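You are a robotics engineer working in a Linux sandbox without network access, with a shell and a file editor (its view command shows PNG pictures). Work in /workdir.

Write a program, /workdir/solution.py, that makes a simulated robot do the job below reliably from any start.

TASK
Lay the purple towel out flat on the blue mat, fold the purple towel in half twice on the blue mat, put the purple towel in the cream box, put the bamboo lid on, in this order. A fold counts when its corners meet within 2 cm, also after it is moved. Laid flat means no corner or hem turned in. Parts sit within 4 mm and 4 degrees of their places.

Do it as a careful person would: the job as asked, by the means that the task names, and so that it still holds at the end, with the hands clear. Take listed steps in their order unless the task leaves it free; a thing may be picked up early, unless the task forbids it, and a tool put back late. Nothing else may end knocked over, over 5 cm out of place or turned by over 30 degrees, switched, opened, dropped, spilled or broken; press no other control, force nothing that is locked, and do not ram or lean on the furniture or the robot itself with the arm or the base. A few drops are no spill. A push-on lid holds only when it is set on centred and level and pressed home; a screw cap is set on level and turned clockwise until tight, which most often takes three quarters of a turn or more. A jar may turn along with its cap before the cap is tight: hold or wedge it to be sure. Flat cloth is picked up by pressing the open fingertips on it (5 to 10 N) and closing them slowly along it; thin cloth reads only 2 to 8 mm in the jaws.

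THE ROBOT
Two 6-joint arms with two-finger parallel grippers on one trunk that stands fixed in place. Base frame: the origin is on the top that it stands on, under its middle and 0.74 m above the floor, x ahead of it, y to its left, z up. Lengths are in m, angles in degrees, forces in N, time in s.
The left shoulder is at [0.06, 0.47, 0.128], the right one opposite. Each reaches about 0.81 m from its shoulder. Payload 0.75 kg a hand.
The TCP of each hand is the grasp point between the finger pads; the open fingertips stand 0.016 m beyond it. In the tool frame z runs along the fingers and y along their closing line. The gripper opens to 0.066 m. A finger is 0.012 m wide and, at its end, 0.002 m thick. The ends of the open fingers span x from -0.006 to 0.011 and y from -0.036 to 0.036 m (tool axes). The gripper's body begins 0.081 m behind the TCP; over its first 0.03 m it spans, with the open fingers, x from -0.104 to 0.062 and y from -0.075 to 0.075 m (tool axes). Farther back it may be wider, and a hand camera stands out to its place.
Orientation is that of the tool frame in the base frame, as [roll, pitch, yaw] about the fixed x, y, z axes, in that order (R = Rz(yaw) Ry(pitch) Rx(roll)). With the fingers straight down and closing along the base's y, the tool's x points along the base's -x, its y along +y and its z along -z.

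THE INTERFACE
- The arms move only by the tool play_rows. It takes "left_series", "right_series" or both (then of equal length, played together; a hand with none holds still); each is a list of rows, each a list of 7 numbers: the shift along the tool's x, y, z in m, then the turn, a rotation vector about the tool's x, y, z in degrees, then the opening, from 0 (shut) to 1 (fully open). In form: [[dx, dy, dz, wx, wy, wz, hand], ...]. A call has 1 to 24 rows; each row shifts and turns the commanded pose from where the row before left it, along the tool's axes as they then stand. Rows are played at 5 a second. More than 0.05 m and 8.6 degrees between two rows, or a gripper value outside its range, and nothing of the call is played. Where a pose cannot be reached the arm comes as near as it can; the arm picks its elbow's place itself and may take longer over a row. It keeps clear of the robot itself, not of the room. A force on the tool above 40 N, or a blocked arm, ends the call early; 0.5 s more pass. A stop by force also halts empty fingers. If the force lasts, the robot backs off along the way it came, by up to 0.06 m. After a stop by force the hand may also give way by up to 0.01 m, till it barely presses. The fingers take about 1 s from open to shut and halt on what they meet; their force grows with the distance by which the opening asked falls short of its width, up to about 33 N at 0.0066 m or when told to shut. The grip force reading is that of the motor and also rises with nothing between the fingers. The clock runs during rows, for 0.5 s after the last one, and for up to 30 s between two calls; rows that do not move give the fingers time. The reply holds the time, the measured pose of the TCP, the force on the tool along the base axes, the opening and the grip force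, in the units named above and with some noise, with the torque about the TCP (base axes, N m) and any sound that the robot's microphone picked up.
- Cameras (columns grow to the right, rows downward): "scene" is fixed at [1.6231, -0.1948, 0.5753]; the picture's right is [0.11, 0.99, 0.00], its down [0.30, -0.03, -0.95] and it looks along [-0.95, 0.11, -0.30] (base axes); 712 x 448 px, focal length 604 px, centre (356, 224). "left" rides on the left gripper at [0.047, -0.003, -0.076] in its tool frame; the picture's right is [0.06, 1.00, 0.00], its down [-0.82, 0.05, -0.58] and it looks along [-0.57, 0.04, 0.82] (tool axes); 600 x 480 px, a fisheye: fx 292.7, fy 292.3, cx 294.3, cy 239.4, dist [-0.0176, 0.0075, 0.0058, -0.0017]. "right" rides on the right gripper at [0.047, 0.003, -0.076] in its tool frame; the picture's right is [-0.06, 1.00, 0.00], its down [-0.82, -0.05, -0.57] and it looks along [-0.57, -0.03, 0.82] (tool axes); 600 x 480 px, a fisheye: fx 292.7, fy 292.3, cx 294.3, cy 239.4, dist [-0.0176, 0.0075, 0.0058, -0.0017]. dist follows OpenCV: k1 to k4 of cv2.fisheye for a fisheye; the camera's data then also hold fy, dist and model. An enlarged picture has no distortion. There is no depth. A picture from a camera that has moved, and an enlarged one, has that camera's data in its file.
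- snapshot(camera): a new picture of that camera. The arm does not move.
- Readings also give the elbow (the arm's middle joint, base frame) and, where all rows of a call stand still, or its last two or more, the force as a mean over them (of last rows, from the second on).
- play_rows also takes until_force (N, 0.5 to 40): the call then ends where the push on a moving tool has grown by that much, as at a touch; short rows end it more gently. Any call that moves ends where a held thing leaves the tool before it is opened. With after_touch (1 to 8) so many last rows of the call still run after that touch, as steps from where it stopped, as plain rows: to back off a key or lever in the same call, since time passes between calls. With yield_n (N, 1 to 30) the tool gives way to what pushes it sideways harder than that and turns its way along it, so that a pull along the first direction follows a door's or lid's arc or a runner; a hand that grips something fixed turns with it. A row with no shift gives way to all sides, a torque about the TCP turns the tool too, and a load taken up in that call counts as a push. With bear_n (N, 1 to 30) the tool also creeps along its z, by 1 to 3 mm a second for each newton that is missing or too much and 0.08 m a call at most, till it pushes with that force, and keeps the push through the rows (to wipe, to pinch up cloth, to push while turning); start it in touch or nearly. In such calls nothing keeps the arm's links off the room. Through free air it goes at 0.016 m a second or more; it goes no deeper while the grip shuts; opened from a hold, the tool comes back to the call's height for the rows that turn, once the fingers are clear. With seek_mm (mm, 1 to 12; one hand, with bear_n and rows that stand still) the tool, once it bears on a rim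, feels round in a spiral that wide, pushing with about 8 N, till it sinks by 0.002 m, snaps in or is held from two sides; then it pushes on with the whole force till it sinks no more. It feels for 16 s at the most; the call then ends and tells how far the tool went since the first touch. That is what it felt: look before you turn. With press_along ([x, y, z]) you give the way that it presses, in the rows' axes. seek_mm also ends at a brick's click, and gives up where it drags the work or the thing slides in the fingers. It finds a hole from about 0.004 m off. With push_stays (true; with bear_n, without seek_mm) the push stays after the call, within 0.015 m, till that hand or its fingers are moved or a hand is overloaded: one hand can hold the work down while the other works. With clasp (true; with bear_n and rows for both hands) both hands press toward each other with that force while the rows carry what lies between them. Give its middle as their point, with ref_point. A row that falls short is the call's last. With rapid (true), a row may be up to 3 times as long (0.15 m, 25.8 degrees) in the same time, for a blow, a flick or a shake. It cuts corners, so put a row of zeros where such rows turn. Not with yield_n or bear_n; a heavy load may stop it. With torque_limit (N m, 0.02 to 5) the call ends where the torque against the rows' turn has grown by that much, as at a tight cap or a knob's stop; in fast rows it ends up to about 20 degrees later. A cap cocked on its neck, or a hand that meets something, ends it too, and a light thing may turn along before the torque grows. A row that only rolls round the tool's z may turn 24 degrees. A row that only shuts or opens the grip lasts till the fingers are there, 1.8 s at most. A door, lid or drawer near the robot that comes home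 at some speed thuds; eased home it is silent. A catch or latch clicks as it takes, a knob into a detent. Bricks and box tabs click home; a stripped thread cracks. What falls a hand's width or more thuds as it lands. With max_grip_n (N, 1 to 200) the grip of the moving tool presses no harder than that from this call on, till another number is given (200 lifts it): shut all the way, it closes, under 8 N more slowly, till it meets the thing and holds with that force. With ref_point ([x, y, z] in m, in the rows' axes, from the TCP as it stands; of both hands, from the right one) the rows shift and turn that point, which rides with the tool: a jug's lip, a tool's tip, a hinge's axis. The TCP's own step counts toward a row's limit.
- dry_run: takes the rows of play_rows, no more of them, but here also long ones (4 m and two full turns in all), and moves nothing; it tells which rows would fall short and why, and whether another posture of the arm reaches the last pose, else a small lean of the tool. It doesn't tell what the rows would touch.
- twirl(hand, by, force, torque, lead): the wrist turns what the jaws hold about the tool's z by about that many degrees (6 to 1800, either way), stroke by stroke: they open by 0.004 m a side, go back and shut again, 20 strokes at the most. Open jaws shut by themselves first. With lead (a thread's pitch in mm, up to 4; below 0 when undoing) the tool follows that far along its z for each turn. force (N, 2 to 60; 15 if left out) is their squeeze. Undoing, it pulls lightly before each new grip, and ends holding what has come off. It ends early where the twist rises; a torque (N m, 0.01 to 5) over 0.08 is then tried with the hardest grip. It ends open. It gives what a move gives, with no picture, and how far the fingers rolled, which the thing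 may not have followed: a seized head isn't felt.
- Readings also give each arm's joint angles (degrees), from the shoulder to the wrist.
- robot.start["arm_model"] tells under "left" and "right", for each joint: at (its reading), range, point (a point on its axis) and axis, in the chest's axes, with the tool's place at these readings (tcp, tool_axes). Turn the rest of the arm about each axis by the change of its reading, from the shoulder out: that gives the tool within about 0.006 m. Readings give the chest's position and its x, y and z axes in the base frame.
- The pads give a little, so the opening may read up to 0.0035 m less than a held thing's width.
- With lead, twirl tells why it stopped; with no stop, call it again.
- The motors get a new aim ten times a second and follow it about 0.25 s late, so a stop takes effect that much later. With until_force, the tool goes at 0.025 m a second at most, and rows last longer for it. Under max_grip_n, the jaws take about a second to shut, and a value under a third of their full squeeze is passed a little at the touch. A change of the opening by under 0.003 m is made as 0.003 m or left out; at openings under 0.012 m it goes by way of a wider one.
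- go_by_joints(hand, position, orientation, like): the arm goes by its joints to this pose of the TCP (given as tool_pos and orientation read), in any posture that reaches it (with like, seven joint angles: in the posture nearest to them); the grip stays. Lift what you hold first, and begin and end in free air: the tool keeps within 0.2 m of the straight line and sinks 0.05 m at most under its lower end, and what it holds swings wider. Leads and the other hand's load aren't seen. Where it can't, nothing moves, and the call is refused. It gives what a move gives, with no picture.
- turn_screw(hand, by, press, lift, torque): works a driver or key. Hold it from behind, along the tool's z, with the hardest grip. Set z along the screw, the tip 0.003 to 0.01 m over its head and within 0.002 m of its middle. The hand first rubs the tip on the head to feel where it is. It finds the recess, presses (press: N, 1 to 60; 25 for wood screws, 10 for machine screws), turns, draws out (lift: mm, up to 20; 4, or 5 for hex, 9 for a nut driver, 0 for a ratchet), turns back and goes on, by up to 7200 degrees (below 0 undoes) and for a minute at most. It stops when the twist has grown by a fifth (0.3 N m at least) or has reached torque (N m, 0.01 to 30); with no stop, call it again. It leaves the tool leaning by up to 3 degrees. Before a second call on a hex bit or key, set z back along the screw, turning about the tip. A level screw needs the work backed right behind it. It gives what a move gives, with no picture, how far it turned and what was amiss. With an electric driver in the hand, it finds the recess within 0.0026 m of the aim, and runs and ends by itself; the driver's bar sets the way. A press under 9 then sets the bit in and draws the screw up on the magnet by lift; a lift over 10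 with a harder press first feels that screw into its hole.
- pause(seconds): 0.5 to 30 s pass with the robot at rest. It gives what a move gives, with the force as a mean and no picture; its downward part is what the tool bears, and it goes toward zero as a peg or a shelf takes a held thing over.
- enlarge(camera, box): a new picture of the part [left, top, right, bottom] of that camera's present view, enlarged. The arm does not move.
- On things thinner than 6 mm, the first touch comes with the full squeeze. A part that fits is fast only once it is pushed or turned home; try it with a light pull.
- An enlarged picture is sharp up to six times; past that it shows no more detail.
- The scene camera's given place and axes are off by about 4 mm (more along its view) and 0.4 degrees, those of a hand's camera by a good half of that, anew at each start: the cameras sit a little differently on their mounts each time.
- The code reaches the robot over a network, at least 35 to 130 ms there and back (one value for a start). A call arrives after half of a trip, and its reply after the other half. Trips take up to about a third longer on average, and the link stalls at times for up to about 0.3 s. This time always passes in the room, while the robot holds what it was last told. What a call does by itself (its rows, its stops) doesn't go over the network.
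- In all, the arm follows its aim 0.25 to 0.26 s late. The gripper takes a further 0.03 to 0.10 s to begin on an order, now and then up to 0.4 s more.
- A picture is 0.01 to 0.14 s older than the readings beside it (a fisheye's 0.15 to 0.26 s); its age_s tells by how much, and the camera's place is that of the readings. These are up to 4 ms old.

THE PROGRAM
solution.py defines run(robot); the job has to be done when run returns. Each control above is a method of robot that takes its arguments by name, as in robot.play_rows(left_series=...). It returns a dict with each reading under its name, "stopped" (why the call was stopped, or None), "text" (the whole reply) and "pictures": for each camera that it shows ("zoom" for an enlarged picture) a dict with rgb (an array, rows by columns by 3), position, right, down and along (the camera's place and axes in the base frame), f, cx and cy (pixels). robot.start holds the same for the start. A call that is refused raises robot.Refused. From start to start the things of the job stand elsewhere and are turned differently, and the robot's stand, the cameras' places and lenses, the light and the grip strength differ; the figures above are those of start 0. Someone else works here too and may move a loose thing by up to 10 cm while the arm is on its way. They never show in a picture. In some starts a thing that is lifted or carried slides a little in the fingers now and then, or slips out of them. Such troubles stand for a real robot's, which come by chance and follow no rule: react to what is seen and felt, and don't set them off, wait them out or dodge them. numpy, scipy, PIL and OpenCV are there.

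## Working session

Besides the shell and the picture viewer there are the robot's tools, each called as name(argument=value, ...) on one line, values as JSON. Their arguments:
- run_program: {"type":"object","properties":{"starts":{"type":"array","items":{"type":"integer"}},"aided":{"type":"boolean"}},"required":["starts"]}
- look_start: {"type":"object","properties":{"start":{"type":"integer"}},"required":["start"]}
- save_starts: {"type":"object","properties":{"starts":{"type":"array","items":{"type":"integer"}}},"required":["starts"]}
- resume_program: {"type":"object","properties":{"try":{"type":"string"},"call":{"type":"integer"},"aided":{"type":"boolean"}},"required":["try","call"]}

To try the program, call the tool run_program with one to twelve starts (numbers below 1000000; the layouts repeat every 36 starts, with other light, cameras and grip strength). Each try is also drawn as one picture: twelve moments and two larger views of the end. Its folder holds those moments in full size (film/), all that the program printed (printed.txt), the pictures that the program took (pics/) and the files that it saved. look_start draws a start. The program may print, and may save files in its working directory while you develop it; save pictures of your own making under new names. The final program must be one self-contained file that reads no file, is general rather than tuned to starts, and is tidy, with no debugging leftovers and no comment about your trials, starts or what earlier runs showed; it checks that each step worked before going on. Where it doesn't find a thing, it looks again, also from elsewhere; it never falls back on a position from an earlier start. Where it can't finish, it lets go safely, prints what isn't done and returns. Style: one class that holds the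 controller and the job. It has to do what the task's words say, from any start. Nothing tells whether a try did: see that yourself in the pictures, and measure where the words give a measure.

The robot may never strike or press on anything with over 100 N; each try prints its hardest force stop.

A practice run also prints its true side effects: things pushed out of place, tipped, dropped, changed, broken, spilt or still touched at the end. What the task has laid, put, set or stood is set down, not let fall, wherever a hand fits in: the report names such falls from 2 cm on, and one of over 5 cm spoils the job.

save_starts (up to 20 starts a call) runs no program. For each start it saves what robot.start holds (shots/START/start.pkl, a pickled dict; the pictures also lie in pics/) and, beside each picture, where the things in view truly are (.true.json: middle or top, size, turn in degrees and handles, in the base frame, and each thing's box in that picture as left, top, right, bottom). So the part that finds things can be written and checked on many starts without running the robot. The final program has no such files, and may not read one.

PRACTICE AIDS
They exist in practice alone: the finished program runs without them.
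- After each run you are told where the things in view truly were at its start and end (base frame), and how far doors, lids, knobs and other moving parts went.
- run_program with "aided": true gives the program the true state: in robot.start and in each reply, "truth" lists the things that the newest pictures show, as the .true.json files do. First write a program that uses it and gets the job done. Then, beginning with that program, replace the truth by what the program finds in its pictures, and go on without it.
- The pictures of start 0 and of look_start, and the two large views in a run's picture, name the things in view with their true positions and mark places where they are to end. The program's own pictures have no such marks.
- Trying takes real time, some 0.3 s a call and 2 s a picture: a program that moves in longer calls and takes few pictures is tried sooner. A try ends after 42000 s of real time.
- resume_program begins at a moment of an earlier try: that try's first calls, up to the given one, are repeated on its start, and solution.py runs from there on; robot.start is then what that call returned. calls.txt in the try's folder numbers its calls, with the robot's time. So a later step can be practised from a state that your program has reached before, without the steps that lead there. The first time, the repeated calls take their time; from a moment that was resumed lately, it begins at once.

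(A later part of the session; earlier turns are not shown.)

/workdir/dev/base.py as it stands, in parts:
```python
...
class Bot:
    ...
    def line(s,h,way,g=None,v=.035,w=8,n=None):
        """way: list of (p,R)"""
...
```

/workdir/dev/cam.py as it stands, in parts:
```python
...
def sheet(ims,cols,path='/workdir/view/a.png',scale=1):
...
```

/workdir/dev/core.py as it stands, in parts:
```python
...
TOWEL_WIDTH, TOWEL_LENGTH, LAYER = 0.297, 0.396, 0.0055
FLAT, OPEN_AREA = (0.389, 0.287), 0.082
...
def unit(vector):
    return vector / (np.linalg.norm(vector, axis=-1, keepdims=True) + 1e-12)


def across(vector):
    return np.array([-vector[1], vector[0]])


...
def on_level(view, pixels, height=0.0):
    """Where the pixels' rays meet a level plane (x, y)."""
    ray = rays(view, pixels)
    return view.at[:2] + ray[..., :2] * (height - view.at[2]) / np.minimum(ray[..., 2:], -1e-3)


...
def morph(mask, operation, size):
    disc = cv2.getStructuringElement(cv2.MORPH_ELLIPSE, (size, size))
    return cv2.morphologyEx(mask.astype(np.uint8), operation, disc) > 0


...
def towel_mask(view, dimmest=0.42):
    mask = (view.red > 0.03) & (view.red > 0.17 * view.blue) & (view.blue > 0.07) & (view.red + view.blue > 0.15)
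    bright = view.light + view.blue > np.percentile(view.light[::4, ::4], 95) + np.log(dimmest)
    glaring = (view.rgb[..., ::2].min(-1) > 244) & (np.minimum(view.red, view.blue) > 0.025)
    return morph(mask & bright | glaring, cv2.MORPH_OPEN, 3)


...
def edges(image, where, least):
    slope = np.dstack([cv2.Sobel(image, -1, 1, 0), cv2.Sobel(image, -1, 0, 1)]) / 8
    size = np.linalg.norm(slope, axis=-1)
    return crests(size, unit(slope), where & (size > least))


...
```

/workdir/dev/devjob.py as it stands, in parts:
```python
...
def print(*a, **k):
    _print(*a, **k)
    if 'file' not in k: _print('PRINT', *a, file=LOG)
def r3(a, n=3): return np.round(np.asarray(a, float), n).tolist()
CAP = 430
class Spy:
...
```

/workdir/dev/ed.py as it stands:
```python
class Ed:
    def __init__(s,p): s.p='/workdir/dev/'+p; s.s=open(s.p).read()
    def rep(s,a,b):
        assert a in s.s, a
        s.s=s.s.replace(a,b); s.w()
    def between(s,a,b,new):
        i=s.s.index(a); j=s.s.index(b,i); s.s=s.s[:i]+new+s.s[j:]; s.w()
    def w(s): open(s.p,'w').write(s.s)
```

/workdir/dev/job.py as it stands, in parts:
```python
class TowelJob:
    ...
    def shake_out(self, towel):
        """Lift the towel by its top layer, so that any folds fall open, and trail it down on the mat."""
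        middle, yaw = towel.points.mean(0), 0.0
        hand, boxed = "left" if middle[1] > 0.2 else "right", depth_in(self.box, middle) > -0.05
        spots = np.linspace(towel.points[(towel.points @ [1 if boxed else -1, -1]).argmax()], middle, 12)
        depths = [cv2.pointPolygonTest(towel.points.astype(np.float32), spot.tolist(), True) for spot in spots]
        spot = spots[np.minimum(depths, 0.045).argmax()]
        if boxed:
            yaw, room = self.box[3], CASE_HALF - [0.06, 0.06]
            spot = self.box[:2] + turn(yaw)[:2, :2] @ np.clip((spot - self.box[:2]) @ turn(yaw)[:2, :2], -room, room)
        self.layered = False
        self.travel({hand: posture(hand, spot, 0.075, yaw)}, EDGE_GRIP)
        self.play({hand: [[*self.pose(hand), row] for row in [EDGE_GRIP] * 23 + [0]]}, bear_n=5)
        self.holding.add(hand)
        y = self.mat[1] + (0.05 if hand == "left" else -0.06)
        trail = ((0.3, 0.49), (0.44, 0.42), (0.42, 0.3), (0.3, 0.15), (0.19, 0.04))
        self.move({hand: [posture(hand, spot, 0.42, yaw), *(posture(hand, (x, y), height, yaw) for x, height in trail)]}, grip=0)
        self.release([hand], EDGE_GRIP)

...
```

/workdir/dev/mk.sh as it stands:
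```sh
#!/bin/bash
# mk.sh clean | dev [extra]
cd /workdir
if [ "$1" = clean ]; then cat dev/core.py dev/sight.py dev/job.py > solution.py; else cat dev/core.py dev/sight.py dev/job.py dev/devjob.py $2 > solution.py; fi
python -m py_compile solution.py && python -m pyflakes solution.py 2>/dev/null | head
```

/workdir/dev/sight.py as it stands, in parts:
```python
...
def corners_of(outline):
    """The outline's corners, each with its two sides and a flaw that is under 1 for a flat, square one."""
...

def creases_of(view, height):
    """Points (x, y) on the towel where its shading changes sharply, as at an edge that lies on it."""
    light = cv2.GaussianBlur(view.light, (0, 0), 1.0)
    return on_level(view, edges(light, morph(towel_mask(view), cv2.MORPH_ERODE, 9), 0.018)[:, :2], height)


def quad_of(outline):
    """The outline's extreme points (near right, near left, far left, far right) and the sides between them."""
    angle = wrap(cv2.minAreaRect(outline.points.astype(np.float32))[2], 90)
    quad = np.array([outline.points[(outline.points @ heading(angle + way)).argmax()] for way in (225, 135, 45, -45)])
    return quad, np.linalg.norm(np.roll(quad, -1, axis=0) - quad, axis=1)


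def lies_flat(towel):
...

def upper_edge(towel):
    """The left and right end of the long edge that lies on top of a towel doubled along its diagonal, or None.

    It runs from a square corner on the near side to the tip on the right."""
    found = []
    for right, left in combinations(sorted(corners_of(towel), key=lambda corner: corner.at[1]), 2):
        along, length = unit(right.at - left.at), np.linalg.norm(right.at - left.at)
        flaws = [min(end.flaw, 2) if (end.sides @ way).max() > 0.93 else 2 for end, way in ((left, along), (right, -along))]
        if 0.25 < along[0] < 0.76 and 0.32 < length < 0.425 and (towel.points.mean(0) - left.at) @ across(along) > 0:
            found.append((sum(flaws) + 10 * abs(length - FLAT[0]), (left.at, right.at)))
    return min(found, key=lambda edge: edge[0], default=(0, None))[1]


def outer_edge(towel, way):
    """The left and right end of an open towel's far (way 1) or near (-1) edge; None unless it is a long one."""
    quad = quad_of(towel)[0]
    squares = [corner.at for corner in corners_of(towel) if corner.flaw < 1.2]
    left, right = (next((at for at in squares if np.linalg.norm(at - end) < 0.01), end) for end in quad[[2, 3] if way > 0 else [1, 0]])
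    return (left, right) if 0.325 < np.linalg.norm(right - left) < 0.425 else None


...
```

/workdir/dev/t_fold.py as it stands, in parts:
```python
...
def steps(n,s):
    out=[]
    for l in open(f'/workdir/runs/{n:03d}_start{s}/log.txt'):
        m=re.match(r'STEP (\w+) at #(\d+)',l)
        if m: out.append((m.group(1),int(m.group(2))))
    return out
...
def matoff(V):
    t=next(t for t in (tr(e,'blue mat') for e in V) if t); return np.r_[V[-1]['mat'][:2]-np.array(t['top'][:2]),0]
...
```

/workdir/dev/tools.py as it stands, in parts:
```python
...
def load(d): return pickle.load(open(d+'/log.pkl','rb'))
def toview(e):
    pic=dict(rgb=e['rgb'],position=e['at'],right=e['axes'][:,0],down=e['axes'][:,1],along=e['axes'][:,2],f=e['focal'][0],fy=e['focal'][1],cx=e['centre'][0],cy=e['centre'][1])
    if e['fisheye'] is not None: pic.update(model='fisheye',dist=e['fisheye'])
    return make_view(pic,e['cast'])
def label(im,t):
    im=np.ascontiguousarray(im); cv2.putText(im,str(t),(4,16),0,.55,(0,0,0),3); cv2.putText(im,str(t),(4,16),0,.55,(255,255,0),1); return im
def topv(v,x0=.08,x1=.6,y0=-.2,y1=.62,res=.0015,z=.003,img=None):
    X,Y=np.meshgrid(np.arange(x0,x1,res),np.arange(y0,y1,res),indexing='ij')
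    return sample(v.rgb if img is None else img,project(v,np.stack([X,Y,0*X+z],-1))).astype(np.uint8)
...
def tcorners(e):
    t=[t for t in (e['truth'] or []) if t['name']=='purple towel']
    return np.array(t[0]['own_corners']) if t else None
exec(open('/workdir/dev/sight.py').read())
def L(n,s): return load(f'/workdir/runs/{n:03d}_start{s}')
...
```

View /workdir/view/a.png

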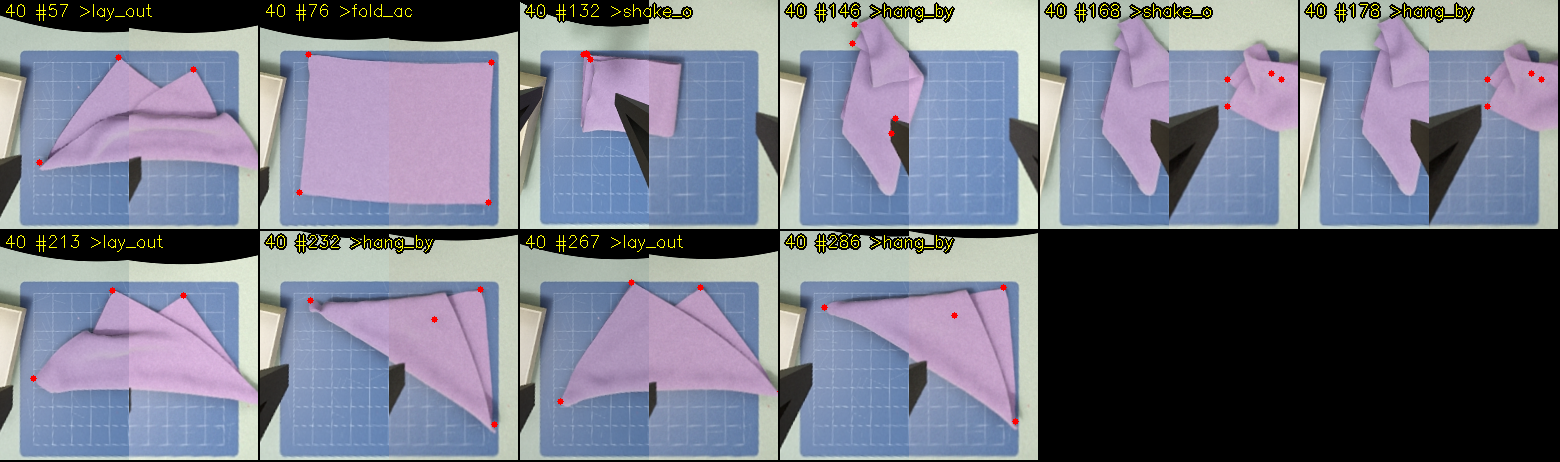

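```bash
cd /workdir/dev; cat > t_dbl.py <<'EOF'
exec(open('/workdir/dev/t_fold.py').read().split("if __name__")[0])
OUT=[]
for d in sorted(glob.glob('/workdir/runs/0*')):
    n,s=int(d.split('/')[-1][:3]),int(d.split('start')[1])
    if n<30 or not os.path.exists(d+'/notes.pkl') or not os.path.exists(d+'/log.txt'): continue
    S=steps(n,s)
    if not any(m=='lay_by_diagonal' for m,c in S): continue
    N=[x for x in pickle.load(open(d+'/notes.pkl','rb')) if x[0]=='towel']; V,C=load(d); off=matoff(V)
    for m,c in S:
        if m!='lay_by_diagonal': continue
        x=next((x for x in N if x[1]>c),None)
        if x is None: continue
        W=[{k:v for k,v in e.items() if k!='reading'} for e in V[:x[2]] if e['call']>c and e['name']!='scene']
        nx=next((y for y in N if y[1]>x[1]),None)
        T=tcorners(W[-1])
        OUT.append(dict(n=n,s=s,call=x[1],towel=x[3],W=W,T=None if T is None else T+off,mat=V[-1]['mat'],after=None if nx is None else nx[3].area,next=next((m for m,c in S if c>=x[1] and m in('hang_by_tip','lay_out','shake_out','fold_across')),'')))
pickle.dump(OUT,open('/workdir/dev/dbl.pkl','wb')); print(len(OUT))
EOF
time python t_dbl.py; cat > t_dbl2.py <<'EOF'
exec(open('/workdir/dev/tools.py').read())
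R=pickle.load(open('/workdir/dev/dbl.pkl','rb')); ims=[]
for r in R[-int(sys.argv[1]):]:
    W=[e for e in r['W'] if e['name']=='left'][-1]; W2=([e for e in r['W'] if e['name']=='right'] or [W])[-1]
    x0,y0=.12,r['mat'][1]-.27; res=.0021
    a=topv(toview(W),x0,x0+.38,y0,y0+.56,res); b=topv(toview(W2),x0,x0+.38,y0,y0+.56,res); h=a.shape[1]*2//5
    a[:,:h]=b[:,:h]; q=lambda t:(int((t[1]-y0)/res),int((t[0]-x0)/res))
    e=upper_edge(r['towel'])
    if e: cv2.line(a,q(e[0]),q(e[1]),(255,255,0),1)
    ims.append(label(a,f"{r['n']}/{r['s']}#{r['call']} {r['next'][:4]} {r['after'] and round(r['after'],3)}"))
sheet(ims,7)
EOF
python t_dbl2.py 56
```

```text
30
real	0m6.272s
user	0m1.262s
sys	0m5.029s
```

View /workdir/view/a.png

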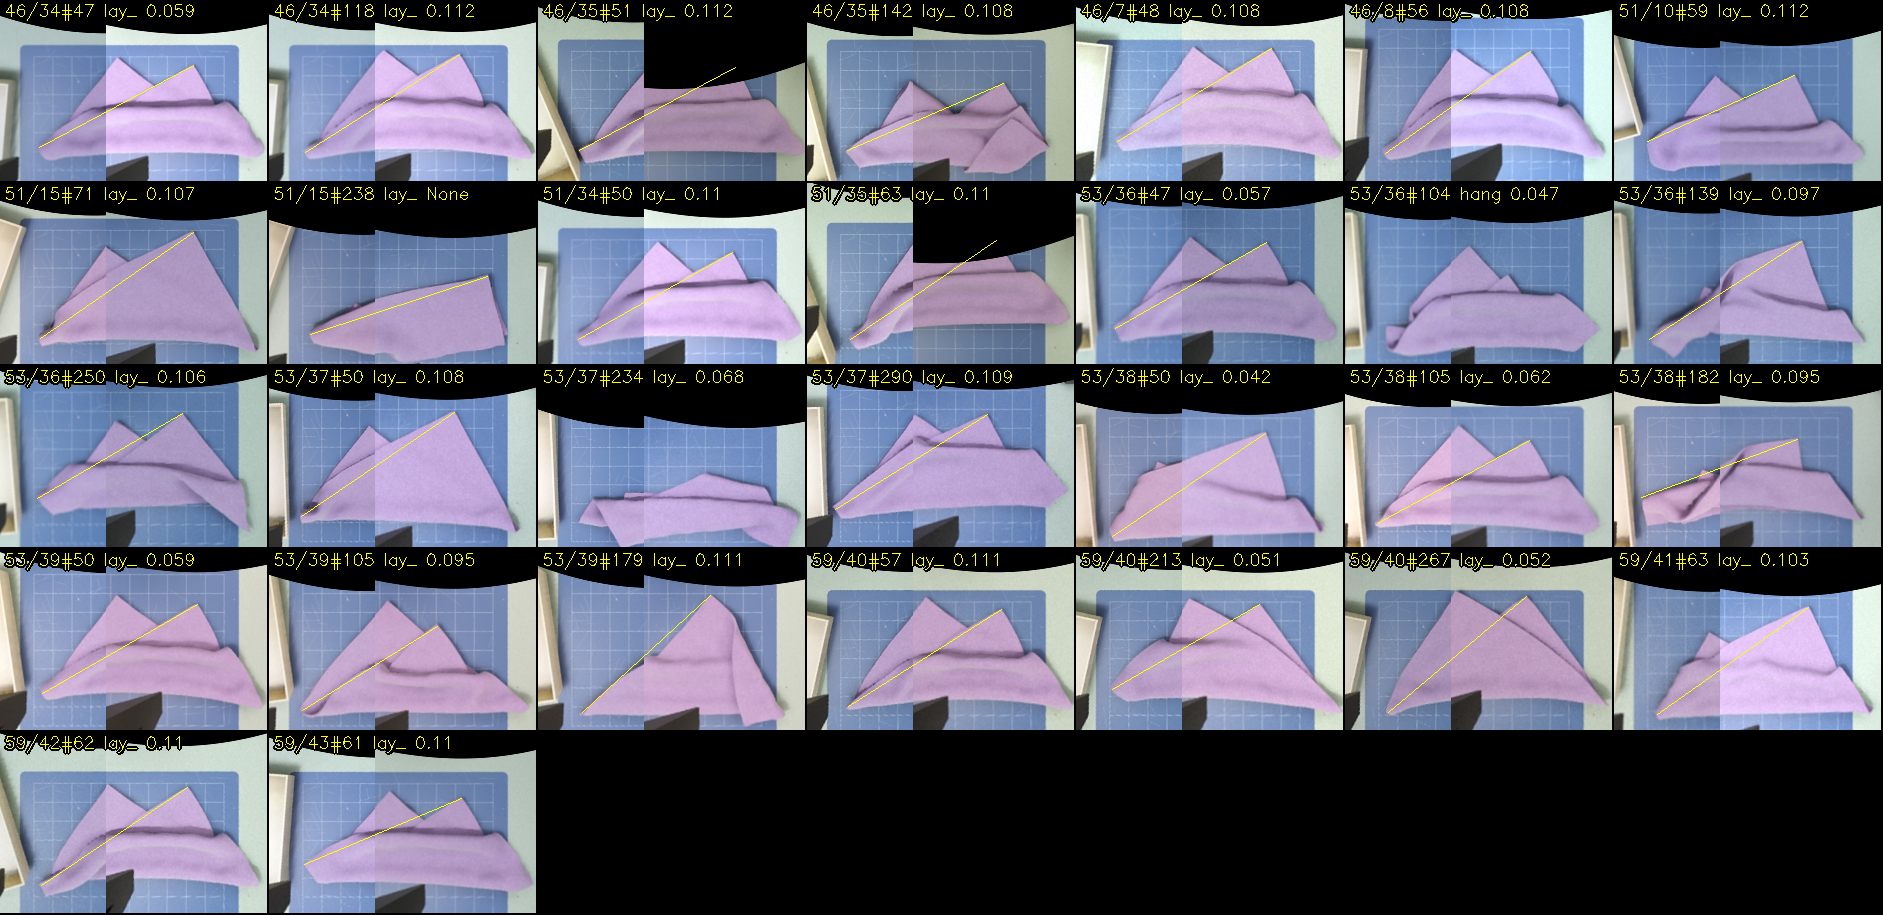

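```bash
cd /workdir/dev; cat > t_dbl3.py <<'EOF'
exec(open('/workdir/dev/tools.py').read())
R=pickle.load(open('/workdir/dev/dbl.pkl','rb')); ims=[]
def cands(towel,side):
    found = []
    for right, left in combinations(sorted(corners_of(towel), key=lambda corner: corner.at[1]), 2):
        along, length = unit(right.at - left.at), np.linalg.norm(right.at - left.at)
        flaws = [min(end.flaw, 2) if (end.sides @ way).max() > 0.93 else 2 for end, way in ((left, along), (right, -along))]
        if 0.25 < side*along[0] < 0.76 and 0.32 < length < 0.425 and (towel.points.mean(0) - left.at) @ across(along) > 0:
            found.append((sum(flaws) + 10 * abs(length - FLAT[0]), (left.at, right.at), (left,right)))
    return min(found, key=lambda edge: edge[0], default=None)
def creases2(view,height,least):
    light = cv2.GaussianBlur(view.light, (0, 0), 1.0)
    E=edges(light, morph(towel_mask(view), cv2.MORPH_ERODE, 9), least)
    a=on_level(view,E[:,:2],height); b=on_level(view,E[:,:2]+E[:,[3,2]]*[-1,1],height)
    return np.hstack([a,unit(b-a)])
for r in R:
    W=[e for e in r['W'] if e['name']=='left'][-1]; W2=([e for e in r['W'] if e['name']=='right'] or [W])[-1]
    x0,y0=.12,r['mat'][1]-.27; res=.0021
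    a=topv(toview(W),x0,x0+.38,y0,y0+.56,res); b=topv(toview(W2),x0,x0+.38,y0,y0+.56,res); h=a.shape[1]*2//5
    a[:,:h]=b[:,:h]; q=lambda t:(int((t[1]-y0)/res),int((t[0]-x0)/res))
    C=np.vstack([creases2(toview(e),LAYER,.012) for e in r['W']])
    for c in C: cv2.circle(a,q(c),0,(255,0,0),-1)
    sc=[]
    for side in (1,-1):
        e=cands(r['towel'],side)
        if e is None: sc.append(None); continue
        cv2.line(a,q(e[1][0]),q(e[1][1]),(255,255,0),1)
        corner,tip=e[2][::side]; d=unit(tip.at-corner.at); d=corner.sides[(corner.sides@d).argmax()]
        rel=(C[:,:2]-corner.at)@np.array([d,across(d)]).T
        ok=(np.abs(rel[:,1])<.004+.08*rel[:,0])&(rel[:,0]>0)&(rel[:,0]<.2)&(np.abs(C[:,2:]@d)>.95)
        sc.append((len(np.unique((rel[ok,0]/.004).astype(int))),round(e[0],1)))
    print(r['n'],r['s'],r['call'],sc,r['after'] and round(r['after'],3))
    ims.append(label(a,f"{r['n']}/{r['s']}#{r['call']} {[s and s[0] for s in sc]}"))
sheet(ims,7)
EOF
python t_dbl3.py
```

```text
46 34 47 [(21, np.float64(2.6)), (0, np.float64(2.6))] 0.059
46 34 118 [(25, np.float64(2.6)), (3, np.float64(2.7))] 0.112
46 35 51 [(27, np.float64(2.6)), (0, np.float64(2.7))] 0.112
46 35 142 [(5, np.float64(2.6)), (9, np.float64(3.3))] 0.108
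46 7 48 [(17, np.float64(2.7)), (2, np.float64(2.5))] 0.108
46 8 56 [(17, np.float64(2.6)), (0, np.float64(2.6))] 0.108
51 10 59 [(20, np.float64(2.1)), (0, np.float64(2.6))] 0.112
51 15 71 [(12, np.float64(2.3)), (0, np.float64(2.3))] 0.107
51 15 238 [(0, np.float64(2.4)), None] None
51 34 50 [(15, np.float64(2.8)), (0, np.float64(2.8))] 0.11
51 35 63 [(24, np.float64(2.7)), (1, np.float64(2.8))] 0.11
53 36 47 [(14, np.float64(3.0)), (1, np.float64(2.6))] 0.057
53 36 104 [None, None] 0.047
53 36 139 [(0, np.float64(1.5)), (1, np.float64(4.4))] 0.097
53 36 250 [(16, np.float64(1.9)), (8, np.float64(3.1))] 0.106
53 37 50 [(13, np.float64(2.3)), (0, np.float64(2.5))] 0.108
53 37 234 [None, None] 0.068
53 37 290 [(20, np.float64(2.7)), (0, np.float64(2.8))] 0.109
53 38 50 [(0, np.float64(2.3)), (1, np.float64(4.2))] 0.042
53 38 105 [(19, np.float64(2.9)), (0, np.float64(2.6))] 0.062
53 38 182 [(0, np.float64(1.7)), (34, np.float64(4.4))] 0.095
53 39 50 [(22, np.float64(2.6)), (0, np.float64(2.5))] 0.059
53 39 105 [(0, np.float64(4.6)), (0, np.float64(2.8))] 0.095
53 39 179 [(0, np.float64(2.7)), None] 0.111
59 40 57 [(28, np.float64(2.7)), (2, np.float64(2.5))] 0.111
59 40 213 [(2, np.float64(2.8)), (24, np.float64(2.6))] 0.051
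59 40 267 [(2, np.float64(2.8)), (24, np.float64(2.4))] 0.052
59 41 63 [(4, np.float64(2.6)), (19, np.float64(2.4))] 0.103
59 42 62 [(23, np.float64(2.7)), (1, np.float64(2.5))] 0.11
59 43 61 [(9, np.float64(1.9)), (0, np.float64(2.6))] 0.11
```

View /workdir/view/a.png

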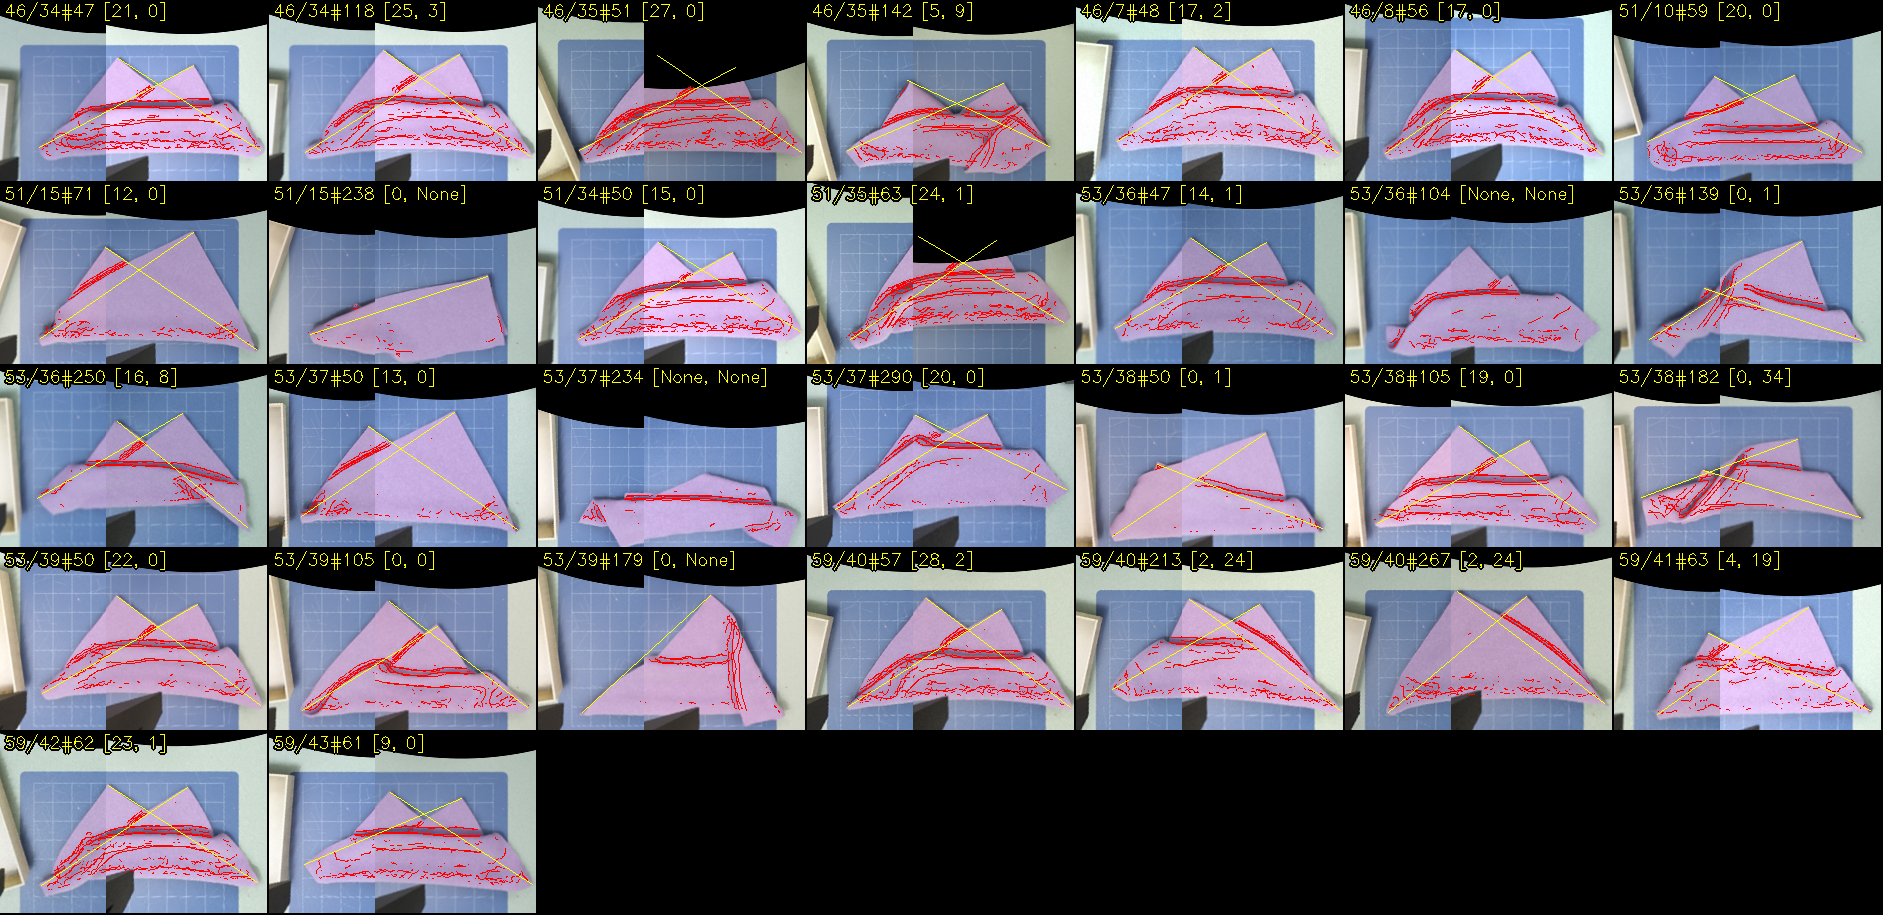

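```bash
cd /workdir/dev; cat > /tmp/e.py <<'EOF'
exec(open('/workdir/dev/ed.py').read())
s=Ed('sight.py')
s.between("def creases_of(view, height):","def quad_of",'''def creases_of(view, height):
    """Places and directions on the towel where its shading changes sharply, as at an edge that lies on it."""
    light = cv2.GaussianBlur(view.light, (0, 0), 1.0)
    marks = edges(light, morph(towel_mask(view), cv2.MORPH_ERODE, 9), 0.018)
    spots, ahead = (on_level(view, marks[:, :2] + step * marks[:, [3, 2]] * [-1, 1], height) for step in (0, 1))
    return np.hstack([spots, unit(ahead - spots)])


def depths_in_towel(towel, spots):
    return np.array([cv2.pointPolygonTest(towel.points.astype(np.float32), spot.tolist(), True) for spot in spots])


''')
s.between("def upper_edge(towel):","def outer_edge",'''def runs_on(towel, corner, way):
    """Whether a corner's side goes on as a crease where it meets other cloth, and so lies on top of it."""
    side, steps = corner.sides[(corner.sides @ way).argmax()], np.arange(0, 0.2, 0.004)
    entry = steps[np.argmax(depths_in_towel(towel, corner.at + steps[:, None] * side) > 0.009)]
    ahead, aside = ((towel.creases[:, :2] - corner.at) @ axis for axis in (side, across(side)))
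    return np.sum((np.abs(ahead - entry - 0.005) < 0.015) & (np.abs(aside) < 0.012) & (np.abs(towel.creases[:, 2:] @ side) > 0.96)) > 5


def upper_edge(towel):
    """The left and right end of the long edge that lies on top of a towel doubled along its diagonal, or None.

    It runs from a square corner on the near side to one of the tips, more often the right one."""
    found = []
    for right, left in combinations(sorted(corners_of(towel), key=lambda corner: corner.at[1]), 2):
        along, length = unit(right.at - left.at), np.linalg.norm(right.at - left.at)
        ends = (left, along), (right, -along)
        if 0.25 < abs(along[0]) < 0.76 and 0.32 < length < 0.425 and (towel.points.mean(0) - left.at) @ across(along) > 0:
            flaws = [min(end.flaw, 2) if (end.sides @ way).max() > 0.93 else 2 for end, way in ends]
            mirrored = int(along[0] < 0)
            on_top = flaws[mirrored] < 1.2 and runs_on(towel, *ends[mirrored])
            if on_top or not mirrored:
                found.append((sum(flaws) + 10 * abs(length - FLAT[0]) + mirrored - 3 * on_top, (left.at, right.at)))
    return min(found, key=lambda edge: edge[0], default=(0, None))[1]


''')
j=Ed('job.py')
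j.rep('''        depths = [cv2.pointPolygonTest(towel.points.astype(np.float32), spot.tolist(), True) for spot in spots]
        spot = spots[np.minimum(depths, 0.045).argmax()]''','''        spot = spots[np.minimum(depths_in_towel(towel, spots), 0.045).argmax()]''')
EOF
python /tmp/e.py; cat > t_dbl3.py <<'EOF'
exec(open('/workdir/dev/tools.py').read())
R=pickle.load(open('/workdir/dev/dbl.pkl','rb'))
_r=runs_on; LOGS=[]
def runs_on(towel, corner, way):
    side, steps = corner.sides[(corner.sides @ way).argmax()], np.arange(0, 0.2, 0.004)
    entry = steps[np.argmax(depths_in_towel(towel, corner.at + steps[:, None] * side) > 0.009)]
    ahead, aside = ((towel.creases[:, :2] - corner.at) @ axis for axis in (side, across(side)))
    LOGS.append(('N' if way[1]<0 else 'M',round(entry*1000),int(np.sum((np.abs(ahead - entry - 0.005) < 0.015) & (np.abs(aside) < 0.012) & (np.abs(towel.creases[:, 2:] @ side) > 0.96)))))
    return _r(towel,corner,way)
for r in R:
    t=r['towel']; t.creases=max((creases_of(toview(e),LAYER) for e in r['W']),key=len); LOGS.clear()
    e=upper_edge(t)
    print(r['n'],r['s'],r['call'],None if e is None else 'N' if e[1][0]>e[0][0] else 'MIRROR',LOGS,r['after'] and round(r['after'],3))
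EOF
python t_dbl3.py
```

```text
46 34 47 N [('N', 104, 40), ('M', 112, 0)] 0.059
46 34 118 N [('N', 112, 39), ('M', 104, 0)] 0.112
46 35 51 N [('N', 104, 39), ('M', 116, 0)] 0.112
46 35 142 N [('N', 136, 0), ('N', 136, 0), ('M', 144, 0)] 0.108
46 7 48 N [('N', 116, 42), ('M', 104, 0)] 0.108
46 8 56 N [('N', 104, 42), ('M', 108, 0)] 0.108
51 10 59 N [('N', 128, 33), ('N', 128, 33), ('M', 96, 0)] 0.112
51 15 71 N [('N', 160, 37), ('M', 72, 0)] 0.107
51 15 238 N [('N', 120, 0)] None
51 34 50 N [('N', 104, 27), ('M', 112, 0)] 0.11
51 35 63 N [('N', 104, 22), ('M', 112, 0)] 0.11
53 36 47 N [('N', 104, 29), ('M', 108, 0)] 0.057
53 36 104 None [] 0.047
53 36 139 N [('N', 0, 0)] 0.097
53 36 250 N [('N', 108, 25), ('M', 88, 0)] 0.106
53 37 50 N [('N', 160, 39), ('M', 72, 0)] 0.108
53 37 234 None [] 0.068
53 37 290 N [('N', 116, 19), ('M', 84, 0)] 0.109
53 38 50 N [('N', 0, 0)] 0.042
53 38 105 N [('N', 88, 36), ('M', 116, 0)] 0.062
53 38 182 N [('N', 0, 0)] 0.095
53 39 50 N [('N', 104, 38), ('M', 116, 0)] 0.059
53 39 105 N [('M', 112, 0)] 0.095
53 39 179 N [('N', 180, 0)] 0.111
59 40 57 N [('N', 92, 37), ('M', 120, 0)] 0.111
59 40 213 MIRROR [('N', 76, 0), ('M', 116, 43)] 0.051
59 40 267 MIRROR [('N', 80, 0), ('M', 112, 42)] 0.052
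59 41 63 N [('N', 0, 0), ('M', 64, 0)] 0.103
59 42 62 N [('N', 112, 40), ('M', 108, 0)] 0.11
59 43 61 N [('N', 104, 7), ('N', 104, 7), ('M', 108, 0)] 0.11
```

```bash
cd /workdir/dev; awk '/STEP shake_out at #132/,/STEP take_tail/' ../runs/059_start40/log.txt | grep -v look | cut -c1-220; ls ../runs/059_start40; cat ../runs/059_start40/printed.txt | head -20
```

```text
STEP shake_out at #132 t175.3 v41
    #133 t177.3 w5 n4 |r [0.273, -0.0242, 0.093] [-177.2, 1.9, -178.6] F[0.8, 1.0, 3.5] o0.0461 g0.1 
    #134 t183.7 w65 n24 |r [0.272, -0.0245, 0.0265] [-177.6, 1.8, -178.1] F[-1.5, -4.0, 6.6] o0.01 g20.0 
    #135 t189.5 w80 n24 |r [0.3714, -0.01, 0.2426] [168.4, 13.2, -179.4] F[-4.9, -9.4, -5.2] o0.0071 g13.1 
    #136 t191.5 w29 n7 |r [0.1958, -0.0132, 0.0489] [-176.7, 1.9, -177.2] F[3.8, 11.3, -1.1] o0.007 g13.3 
    #137 t192.7 w18 n1 |r [0.1957, -0.014, 0.0473] [-176.9, 2.0, -177.3] F[4.2, 10.6, -0.8] o0.0461 g0.1 
    #138 t193.7 w15 n2 |r [0.1943, -0.0176, 0.0908] [-176.1, 1.8, -177.5] F[0.3, -0.5, -4.6] o0.0461 g0.0 
    #140 scene v41
  MOVED? False [([0.357, -0.284, 0.028], 78.0)]
STEP survey at #140 t195.0 v42
    #141 scene v42
    #142 t197.8 w8 n9 |r [0.2232, -0.1387, 0.3356] [-177.1, 1.3, -179.1] F[-2.3, -1.7, -6.1] o0.066 g0.0 
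    #143 t200.6 w9 n11 |l [0.2191, 0.1214, 0.3363] [179.6, -1.0, 179.2] F[-3.7, 8.1, -7.1] o0.0656 g0.0 
  PROGRESS (-1,) -> -1 quad [[0.15, -0.047], [0.256, 0.085], [0.501, 0.01], [0.385, -0.076]] sides [0.169, 0.257, 0.144, 0.237] area 0.0343 unseen 0 creases 347 flaws [2.1, 4.1, 2.6, 2.0, 2.2]
  TRUTH corners [[0.375, 0.019, 0.003], [0.187, -0.063, 0.01], [0.147, -0.058, 0.02], [0.344, 0.028, 0.003]] open 0.33
STEP spread at #146 t201.9 v45
STEP hang_by_tip at #146 t201.9 v45
    #147 t205.2 w9 n10 |l [0.3435, 0.052, 0.0818] [179.9, -0.8, -171.1] F[1.3, -0.6, 3.1] o0.0656 g0.1 |r [0.2785, -0.3697, 0.254] [-177.6, -1.6, -158.3] F[4.8, 4.6, 3.9] o0.066 g0.1 
    #150 t207.6 w8 n2 |l [0.3463, 0.053, 0.035] [179.3, -1.1, -170.7] F[0.8, -1.0, 2.1] o0.0656 g0.1 
    #151 t208.4 w15 n1 |l [0.3475, 0.0539, 0.0303] [179.2, -1.5, -170.8] F[-7.8, 8.2, 0.3] o0.0656 g0.1 
    #152 t209.2 w12 n1 |l [0.3503, 0.053, 0.0326] [179.3, -1.4, -170.8] F[-6.3, 7.5, 0.0] o0.0656 g0.1 
    #153 t210.0 w14 n1 |l [0.3526, 0.0495, 0.0275] [-179.9, -1.0, -170.8] F[-0.5, -1.0, 3.1] o0.0655 g0.2 
    #154 t213.2 w64 n5 |l [0.3534, 0.0491, 0.0247] [-179.7, -0.7, -170.9] F[-2.9, 4.1, 7.5] o0.009 g21.1 
    #155 t214.0 w15 n1 |l [0.3472, 0.0578, 0.0391] [177.1, -2.3, -170.7] F[0.6, -0.8, -4.9] o0.0071 g17.6 
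    #156 t219.2 w71 n23 |l [0.2639, 0.0498, 0.5065] [-146.5, -42.0, -109.2] F[-2.8, 8.7, -11.5] o0.0051 g12.8 
    #158 scene v46
    #159 t224.5 w53 n17 |l [0.2778, 0.4195, 0.0539] [179.0, -0.8, -95.0] F[-0.3, -0.8, 2.0] o0.0051 g12.8 
    #160 t225.7 w14 n1 |l [0.2768, 0.4202, 0.0517] [179.1, -0.7, -95.0] F[2.8, -1.6, 0.6] o0.0461 g0.2 
    #161 t226.7 w8 n2 |l [0.274, 0.4217, 0.0984] [178.0, -0.8, -95.0] F[0.5, 0.0, -3.6] o0.0461 g0.1 
SETBACK in hang_by_tip: the towel did not hang by a corner
SETBACK in spread: the towel did not hang by a corner
PRINT Trying again: the towel did not hang by a corner.
STEP recover at #161 t226.7 v47
    #162 t229.9 w8 n13 |l [0.2991, 0.4156, 0.2687] [-179.2, -1.0, -180.0] F[-4.7, 0.4, -4.1] o0.066 g0.1 
    #164 scene v47
  MOVED? False [([0.357, -0.284, 0.028], 78.0)]
STEP survey at #164 t231.0 v48
    #165 scene v48
    #166 t233.5 w6 n7 |l [0.1928, 0.3131, 0.3372] [179.7, -1.1, 179.0] F[-2.4, 3.1, -5.8] o0.066 g0.0 
  PROGRESS (-1,) -> -1 quad [[0.203, 0.222], [0.221, 0.429], [0.346, 0.388], [0.326, 0.185]] sides [0.208, 0.132, 0.203, 0.129] area 0.0335 unseen 0 creases 403 flaws [1.8, 2.5, 1.6, 0.9, 1.8]
  TRUTH corners [[0.262, 0.293, 0.003], [0.318, 0.178, 0.005], [0.261, 0.178, 0.006], [0.25, 0.271, 0.002]] open 0.28
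STEP spread at #168 t234.6 v50
STEP shake_out at #168 t234.6 v50
    #169 t237.5 w9 n8 |l [0.2761, 0.3147, 0.0994] [-179.6, -0.7, 180.0] F[-0.9, -1.3, 2.9] o0.0461 g0.1 
    #170 t246.6 w76 n24 |l [0.2766, 0.3144, 0.0289] [-179.5, -0.7, 180.0] F[-0.3, -0.1, 7.7] o0.0 g16.7 
    #171 t252.0 w23 n24 |l [0.4205, 0.1087, 0.3486] [-162.3, 16.7, -178.1] F[0.6, 0.6, 1.7] o0.0 g16.0 
SETBACK in shake_out: the load slipped out of the fingers
SETBACK in spread: the load slipped out of the fingers
PRINT Trying again: the load slipped out of the fingers.
STEP recover at #171 t252.0 v50
    #172 t255.7 w9 n11 |l [0.2927, 0.4186, 0.2612] [-180.0, -2.4, -180.0] F[4.7, -2.3, 3.2] o0.066 g0.0 
    #174 scene v50
  MOVED? False [([0.357, -0.284, 0.028], 78.0)]
STEP survey at #174 t256.8 v51
    #175 scene v51
    #176 t259.3 w6 n7 |l [0.1948, 0.3144, 0.3324] [179.5, -1.5, 179.3] F[-1.8, 3.7, -5.3] o0.066 g0.0 
  PROGRESS (-1,) -> -1 quad [[0.204, 0.22], [0.22, 0.428], [0.349, 0.386], [0.327, 0.186]] sides [0.208, 0.136, 0.202, 0.127] area 0.0336 unseen 0 creases 417 flaws [1.9, 2.3, 1.6, 1.1, 1.8]
  TRUTH corners [[0.262, 0.292, 0.003], [0.319, 0.178, 0.005], [0.261, 0.178, 0.006], [0.25, 0.271, 0.002]] open 0.28
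STEP spread at #178 t260.4 v53
STEP hang_by_tip at #178 t260.4 v53
    #179 t263.7 w10 n12 |l [0.3129, 0.2015, 0.0823] [-179.4, -0.1, 109.3] F[-0.4, -0.9, 2.2] o0.066 g0.1 
    #182 t266.1 w4 n2 |l [0.314, 0.2087, 0.0334] [-178.8, -0.7, 109.7] F[-0.8, -1.3, 2.7] o0.066 g0.0 
    #183 t266.9 w7 n1 |l [0.3146, 0.208, 0.023] [-178.8, -0.6, 109.7] F[1.1, -0.2, 4.2] o0.066 g0.0 
    #184 t270.5 w39 n5 |l [0.3116, 0.2039, 0.0211] [-179.0, -0.3, 109.3] F[-0.7, -1.4, 6.8] o0.0048 g21.2 
    #185 t271.5 w11 n2 |l [0.31, 0.2121, 0.0503] [-178.1, -2.2, 109.9] F[-1.2, -1.0, -4.2] o0.0048 g20.8 
    #186 t277.0 w48 n24 |l [0.2655, 0.2261, 0.5081] [-156.5, -21.7, -100.9] F[-1.2, 4.5, -12.0] o0.0044 g20.8 
    #187 t278.8 w14 n6 |l [0.2646, 0.0531, 0.4976] [-148.0, -41.2, -107.8] F[-2.9, 8.1, -10.4] o0.0044 g21.0 
    #189 scene v54
    #190 t283.2 w27 n13 |l [0.2616, 0.3343, 0.2614] [178.4, -0.6, -95.3] F[4.8, -4.3, 2.7] o0.0044 g21.6 
STEP take_tail at #190 t283.2 v55
calls.txt
film
film.png
log.pkl
log.txt
notes.pkl
pics
printed.txt
solution.py
states
Trying again: the towel did not hang by a corner.
Trying again: the load slipped out of the fingers.
Traceback (most recent call last):
  File "solution.py", line 1412, in picture
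    v = super().picture(camera)
  File "solution.py", line 806, in picture
    self.reading, self.just_moved = self.robot.pause(seconds=0.5), False
                                    ~~~~~~~~~~~~~~~~^^^^^^^^^^^^^
  File "solution.py", line 1387, in f
    if s.t > CAP: raise KeyboardInterrupt('cap')
                  ^^^^^^^^^^^^^^^^^^^^^^^^^^^^^^
KeyboardInterrupt: cap
```

```bash
cd /workdir/dev; sed -i 's/^CAP = 430/CAP = 640/' devjob.py; ./mk.sh dev; cat sum.sh
```

```text
#!/bin/bash
for d in /workdir/runs/$(printf %03d $1)_start${2:-*}; do echo "== $d"; grep -E "^STEP (hang|take_tail|lay|fold|put|shake|make_room)|SETBACK|PRINT|END|Error|Traceback|REFUSED" $d/log.txt | sed -E 's/STEP (\w+) at #([0-9]+) t([0-9]+).*/\1#\2/' | cut -c1-110 | tr '\n' ' '; echo; done
```

run_program(starts=[44,45,46,47], aided=true)

```text
start 44: the program ran to its end; ended at 641 s after 437 calls; force stops 0; side effects: none; picture: runs/065_start44/film.png
truly, at the start (base frame, m): purple towel middle [0.376, 0.457, 0.026], its own corners [[0.361, 0.377, 0.003], [0.481, 0.461, 0.009], [0.275, 0.528, 0.003], [0.383, 0.355, 0.04]], 23% lying open; blue mat top [0.335, 0.105, 0.0], turned 90.0 degrees; cream box top [0.334, -0.226, 0.005], turned 86.0 degrees; cream box middle [0.334, -0.226, 0.028], turned 86.0 degrees; bamboo lid middle [0.292, -0.47, 0.017], turned 94.0 degrees
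truly, at the end (base frame, m): purple towel middle [0.351, 0.119, 0.004], its own corners [[0.503, 0.312, 0.003], [0.472, -0.085, 0.009], [0.21, -0.072, 0.011], [0.208, 0.309, 0.005]], 93% lying open; blue mat top [0.335, 0.105, 0.0], turned 90.0 degrees; cream box top [0.35, -0.226, 0.005], turned 87.0 degrees; cream box middle [0.35, -0.226, 0.028], turned 87.0 degrees; bamboo lid middle [0.292, -0.47, 0.017], turned 94.0 degrees; mirror pan middle [0.269, 0.3, -0.172], turned 90.0 degrees; lamp cover board middle [0.195, 0.3, -0.187], turned 90.0 degrees; lamp tube board middle [0.195, -0.31, -0.183], turned 90.0 degrees; wrist rest lid middle [0.24, 0.25, -0.337], turned 90.0 degrees; dust extractor housing middle [0.192, -0.005, -0.318], turned 90.0 degrees; battery cell middle [0.31, 0.263, -0.324], turned 90.0 degrees; battery cell middle [0.31, 0.207, -0.324], turned 90.0 degrees
Trying again: the folds came apart in the box.
Traceback (most recent call last):
  File "solution.py", line 1428, in picture
    v = super().picture(camera)
  File "solution.py", line 825, in picture
    picture = self.robot.snapshot(camera=camera)["pictures"][camera]
              ~~~~~~~~~~~~~~~~~~~^^^^^^^^^^^^^^^
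  File "solution.py", line 1403, in f
    if s.t > CAP: raise KeyboardInterrupt('cap')
                  ^^^^^^^^^^^^^^^^^^^^^^^^^^^^^^
KeyboardInterrupt: cap

start 45: the program ran to its end; ended at 399 s after 290 calls; force stops 0; side effects: none; picture: runs/065_start45/film.png
truly, at the start (base frame, m): purple towel middle [0.408, 0.499, 0.025], its own corners [[0.399, 0.425, 0.002], [0.513, 0.526, 0.011], [0.298, 0.574, 0.003], [0.434, 0.416, 0.045]], 23% lying open; blue mat top [0.385, 0.155, 0.0], turned 90.0 degrees; cream box top [0.367, -0.194, 0.005], turned 93.0 degrees; cream box middle [0.367, -0.194, 0.028], turned 93.0 degrees; bamboo lid middle [0.324, -0.425, 0.017], turned 90.0 degrees
truly, at the end (base frame, m): purple towel middle [0.362, -0.202, 0.02], its own corners [[0.454, -0.266, 0.011], [0.455, -0.267, 0.017], [0.441, -0.262, 0.035], [0.449, -0.264, 0.008]], 25% lying open; blue mat top [0.385, 0.155, 0.0], turned 90.0 degrees; cream box top [0.375, -0.203, 0.005], turned 94.0 degrees; cream box middle [0.375, -0.203, 0.028], turned 94.0 degrees; bamboo lid middle [0.376, -0.202, 0.065], turned 94.0 degrees; plug-in lamp tube middle [0.292, -0.365, -0.177], turned 90.0 degrees; plug-in lamp tube middle [0.292, -0.31, -0.177], turned 90.0 degrees; plug-in lamp tube middle [0.292, -0.255, -0.177], turned 90.0 degrees
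Trying again: the fingers missed the knob.
Trying again: the lid does not find its seat.
The job is done.

start 46: the program ran to its end; ended at 641 s after 422 calls; force stops 0; side effects: tw towel is still touched; picture: runs/065_start46/film.png
truly, at the start (base frame, m): purple towel middle [0.308, 0.438, 0.022], its own corners [[0.32, 0.36, 0.003], [0.419, 0.476, 0.012], [0.198, 0.51, 0.003], [0.344, 0.369, 0.051]], 30% lying open; blue mat top [0.335, 0.105, 0.0], turned 90.0 degrees; cream box top [0.286, -0.207, 0.005], turned 109.0 degrees; cream box middle [0.286, -0.207, 0.028], turned 109.0 degrees; bamboo lid middle [0.303, -0.488, 0.017], turned 92.0 degrees
truly, at the end (base frame, m): purple towel middle [0.27, 0.052, 0.012], its own corners [[0.192, -0.03, 0.003], [0.194, -0.037, 0.025], [0.194, -0.04, 0.015], [0.192, -0.041, 0.01]], 26% lying open; blue mat top [0.335, 0.105, 0.0], turned 90.0 degrees; cream box top [0.294, -0.232, 0.005], turned 107.0 degrees; cream box middle [0.294, -0.232, 0.028], turned 107.0 degrees; bamboo lid middle [0.303, -0.488, 0.017], turned 92.0 degrees; dust extractor housing middle [0.192, -0.005, -0.318], turned 90.0 degrees; battery cell middle [0.31, 0.207, -0.324], turned 90.0 degrees; fan motor middle [0.295, -0.225, -0.332], turned 90.0 degrees; fan impeller middle [0.2, -0.234, -0.348], turned 90.0 degrees; wrist rest lid middle [0.24, 0.25, -0.337], turned 90.0 degrees
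Trying again: the folds came apart in the box.
Trying again: the towel did not hang by a corner.
Trying again: the load slipped out of the fingers.
Traceback (most recent call last):
  File "solution.py", line 1242, in scoop
    self.play({"right": [[*self.pose("right"), 1.0]] * 4}, bear_n=6)
    ~~~~~~~~~^^^^^^^^^^^^^^^^^^^^^^^^^^^^^^^^^^^^^^^^^^^^^^^^^^^^^^^
  File "solution.py", line 723, in play
    self.reading, self.just_moved = self.robot.play_rows(**series, **options), True
                                    ~~~~~~~~~~~~~~~~~~~~^^^^^^^^^^^^^^^^^^^^^
  File "solution.py", line 1403, in f
    if s.t > CAP: raise KeyboardInterrupt('cap')
                  ^^^^^^^^^^^^^^^^^^^^^^^^^^^^^^
KeyboardInterrupt: cap

start 47: the program ran to its end; ended at 641 s after 434 calls; force stops 0; side effects: tw towel is still touched; picture: runs/065_start47/film.png
truly, at the start (base frame, m): purple towel middle [0.387, 0.38, 0.024], its own corners [[0.365, 0.303, 0.003], [0.489, 0.385, 0.012], [0.289, 0.466, 0.003], [0.375, 0.287, 0.039]], 22% lying open; blue mat top [0.385, 0.055, 0.0], turned 90.0 degrees; cream box top [0.378, -0.266, 0.005], turned 78.0 degrees; cream box middle [0.378, -0.266, 0.028], turned 78.0 degrees; bamboo lid middle [0.325, -0.509, 0.017], turned 87.0 degrees
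truly, at the end (base frame, m): purple towel middle [0.373, 0.095, 0.016], its own corners [[0.422, 0.325, 0.028], [0.271, 0.008, 0.008], [0.425, -0.12, 0.028], [0.269, 0.147, 0.003]], 34% lying open; blue mat top [0.385, 0.055, 0.0], turned 90.0 degrees; cream box top [0.376, -0.281, 0.005], turned 80.0 degrees; cream box middle [0.376, -0.281, 0.028], turned 80.0 degrees; bamboo lid middle [0.325, -0.509, 0.017], turned 87.0 degrees
Traceback (most recent call last):
  File "solution.py", line 786, in release
    self.play({hand: [[*self.pose(hand), grip]] for hand in hands})
    ~~~~~~~~~^^^^^^^^^^^^^^^^^^^^^^^^^^^^^^^^^^^^^^^^^^^^^^^^^^^^^^
  File "solution.py", line 723, in play
    self.reading, self.just_moved = self.robot.play_rows(**series, **options), True
                                    ~~~~~~~~~~~~~~~~~~~~^^^^^^^^^^^^^^^^^^^^^
  File "solution.py", line 1403, in f
    if s.t > CAP: raise KeyboardInterrupt('cap')
                  ^^^^^^^^^^^^^^^^^^^^^^^^^^^^^^
KeyboardInterrupt: cap
```

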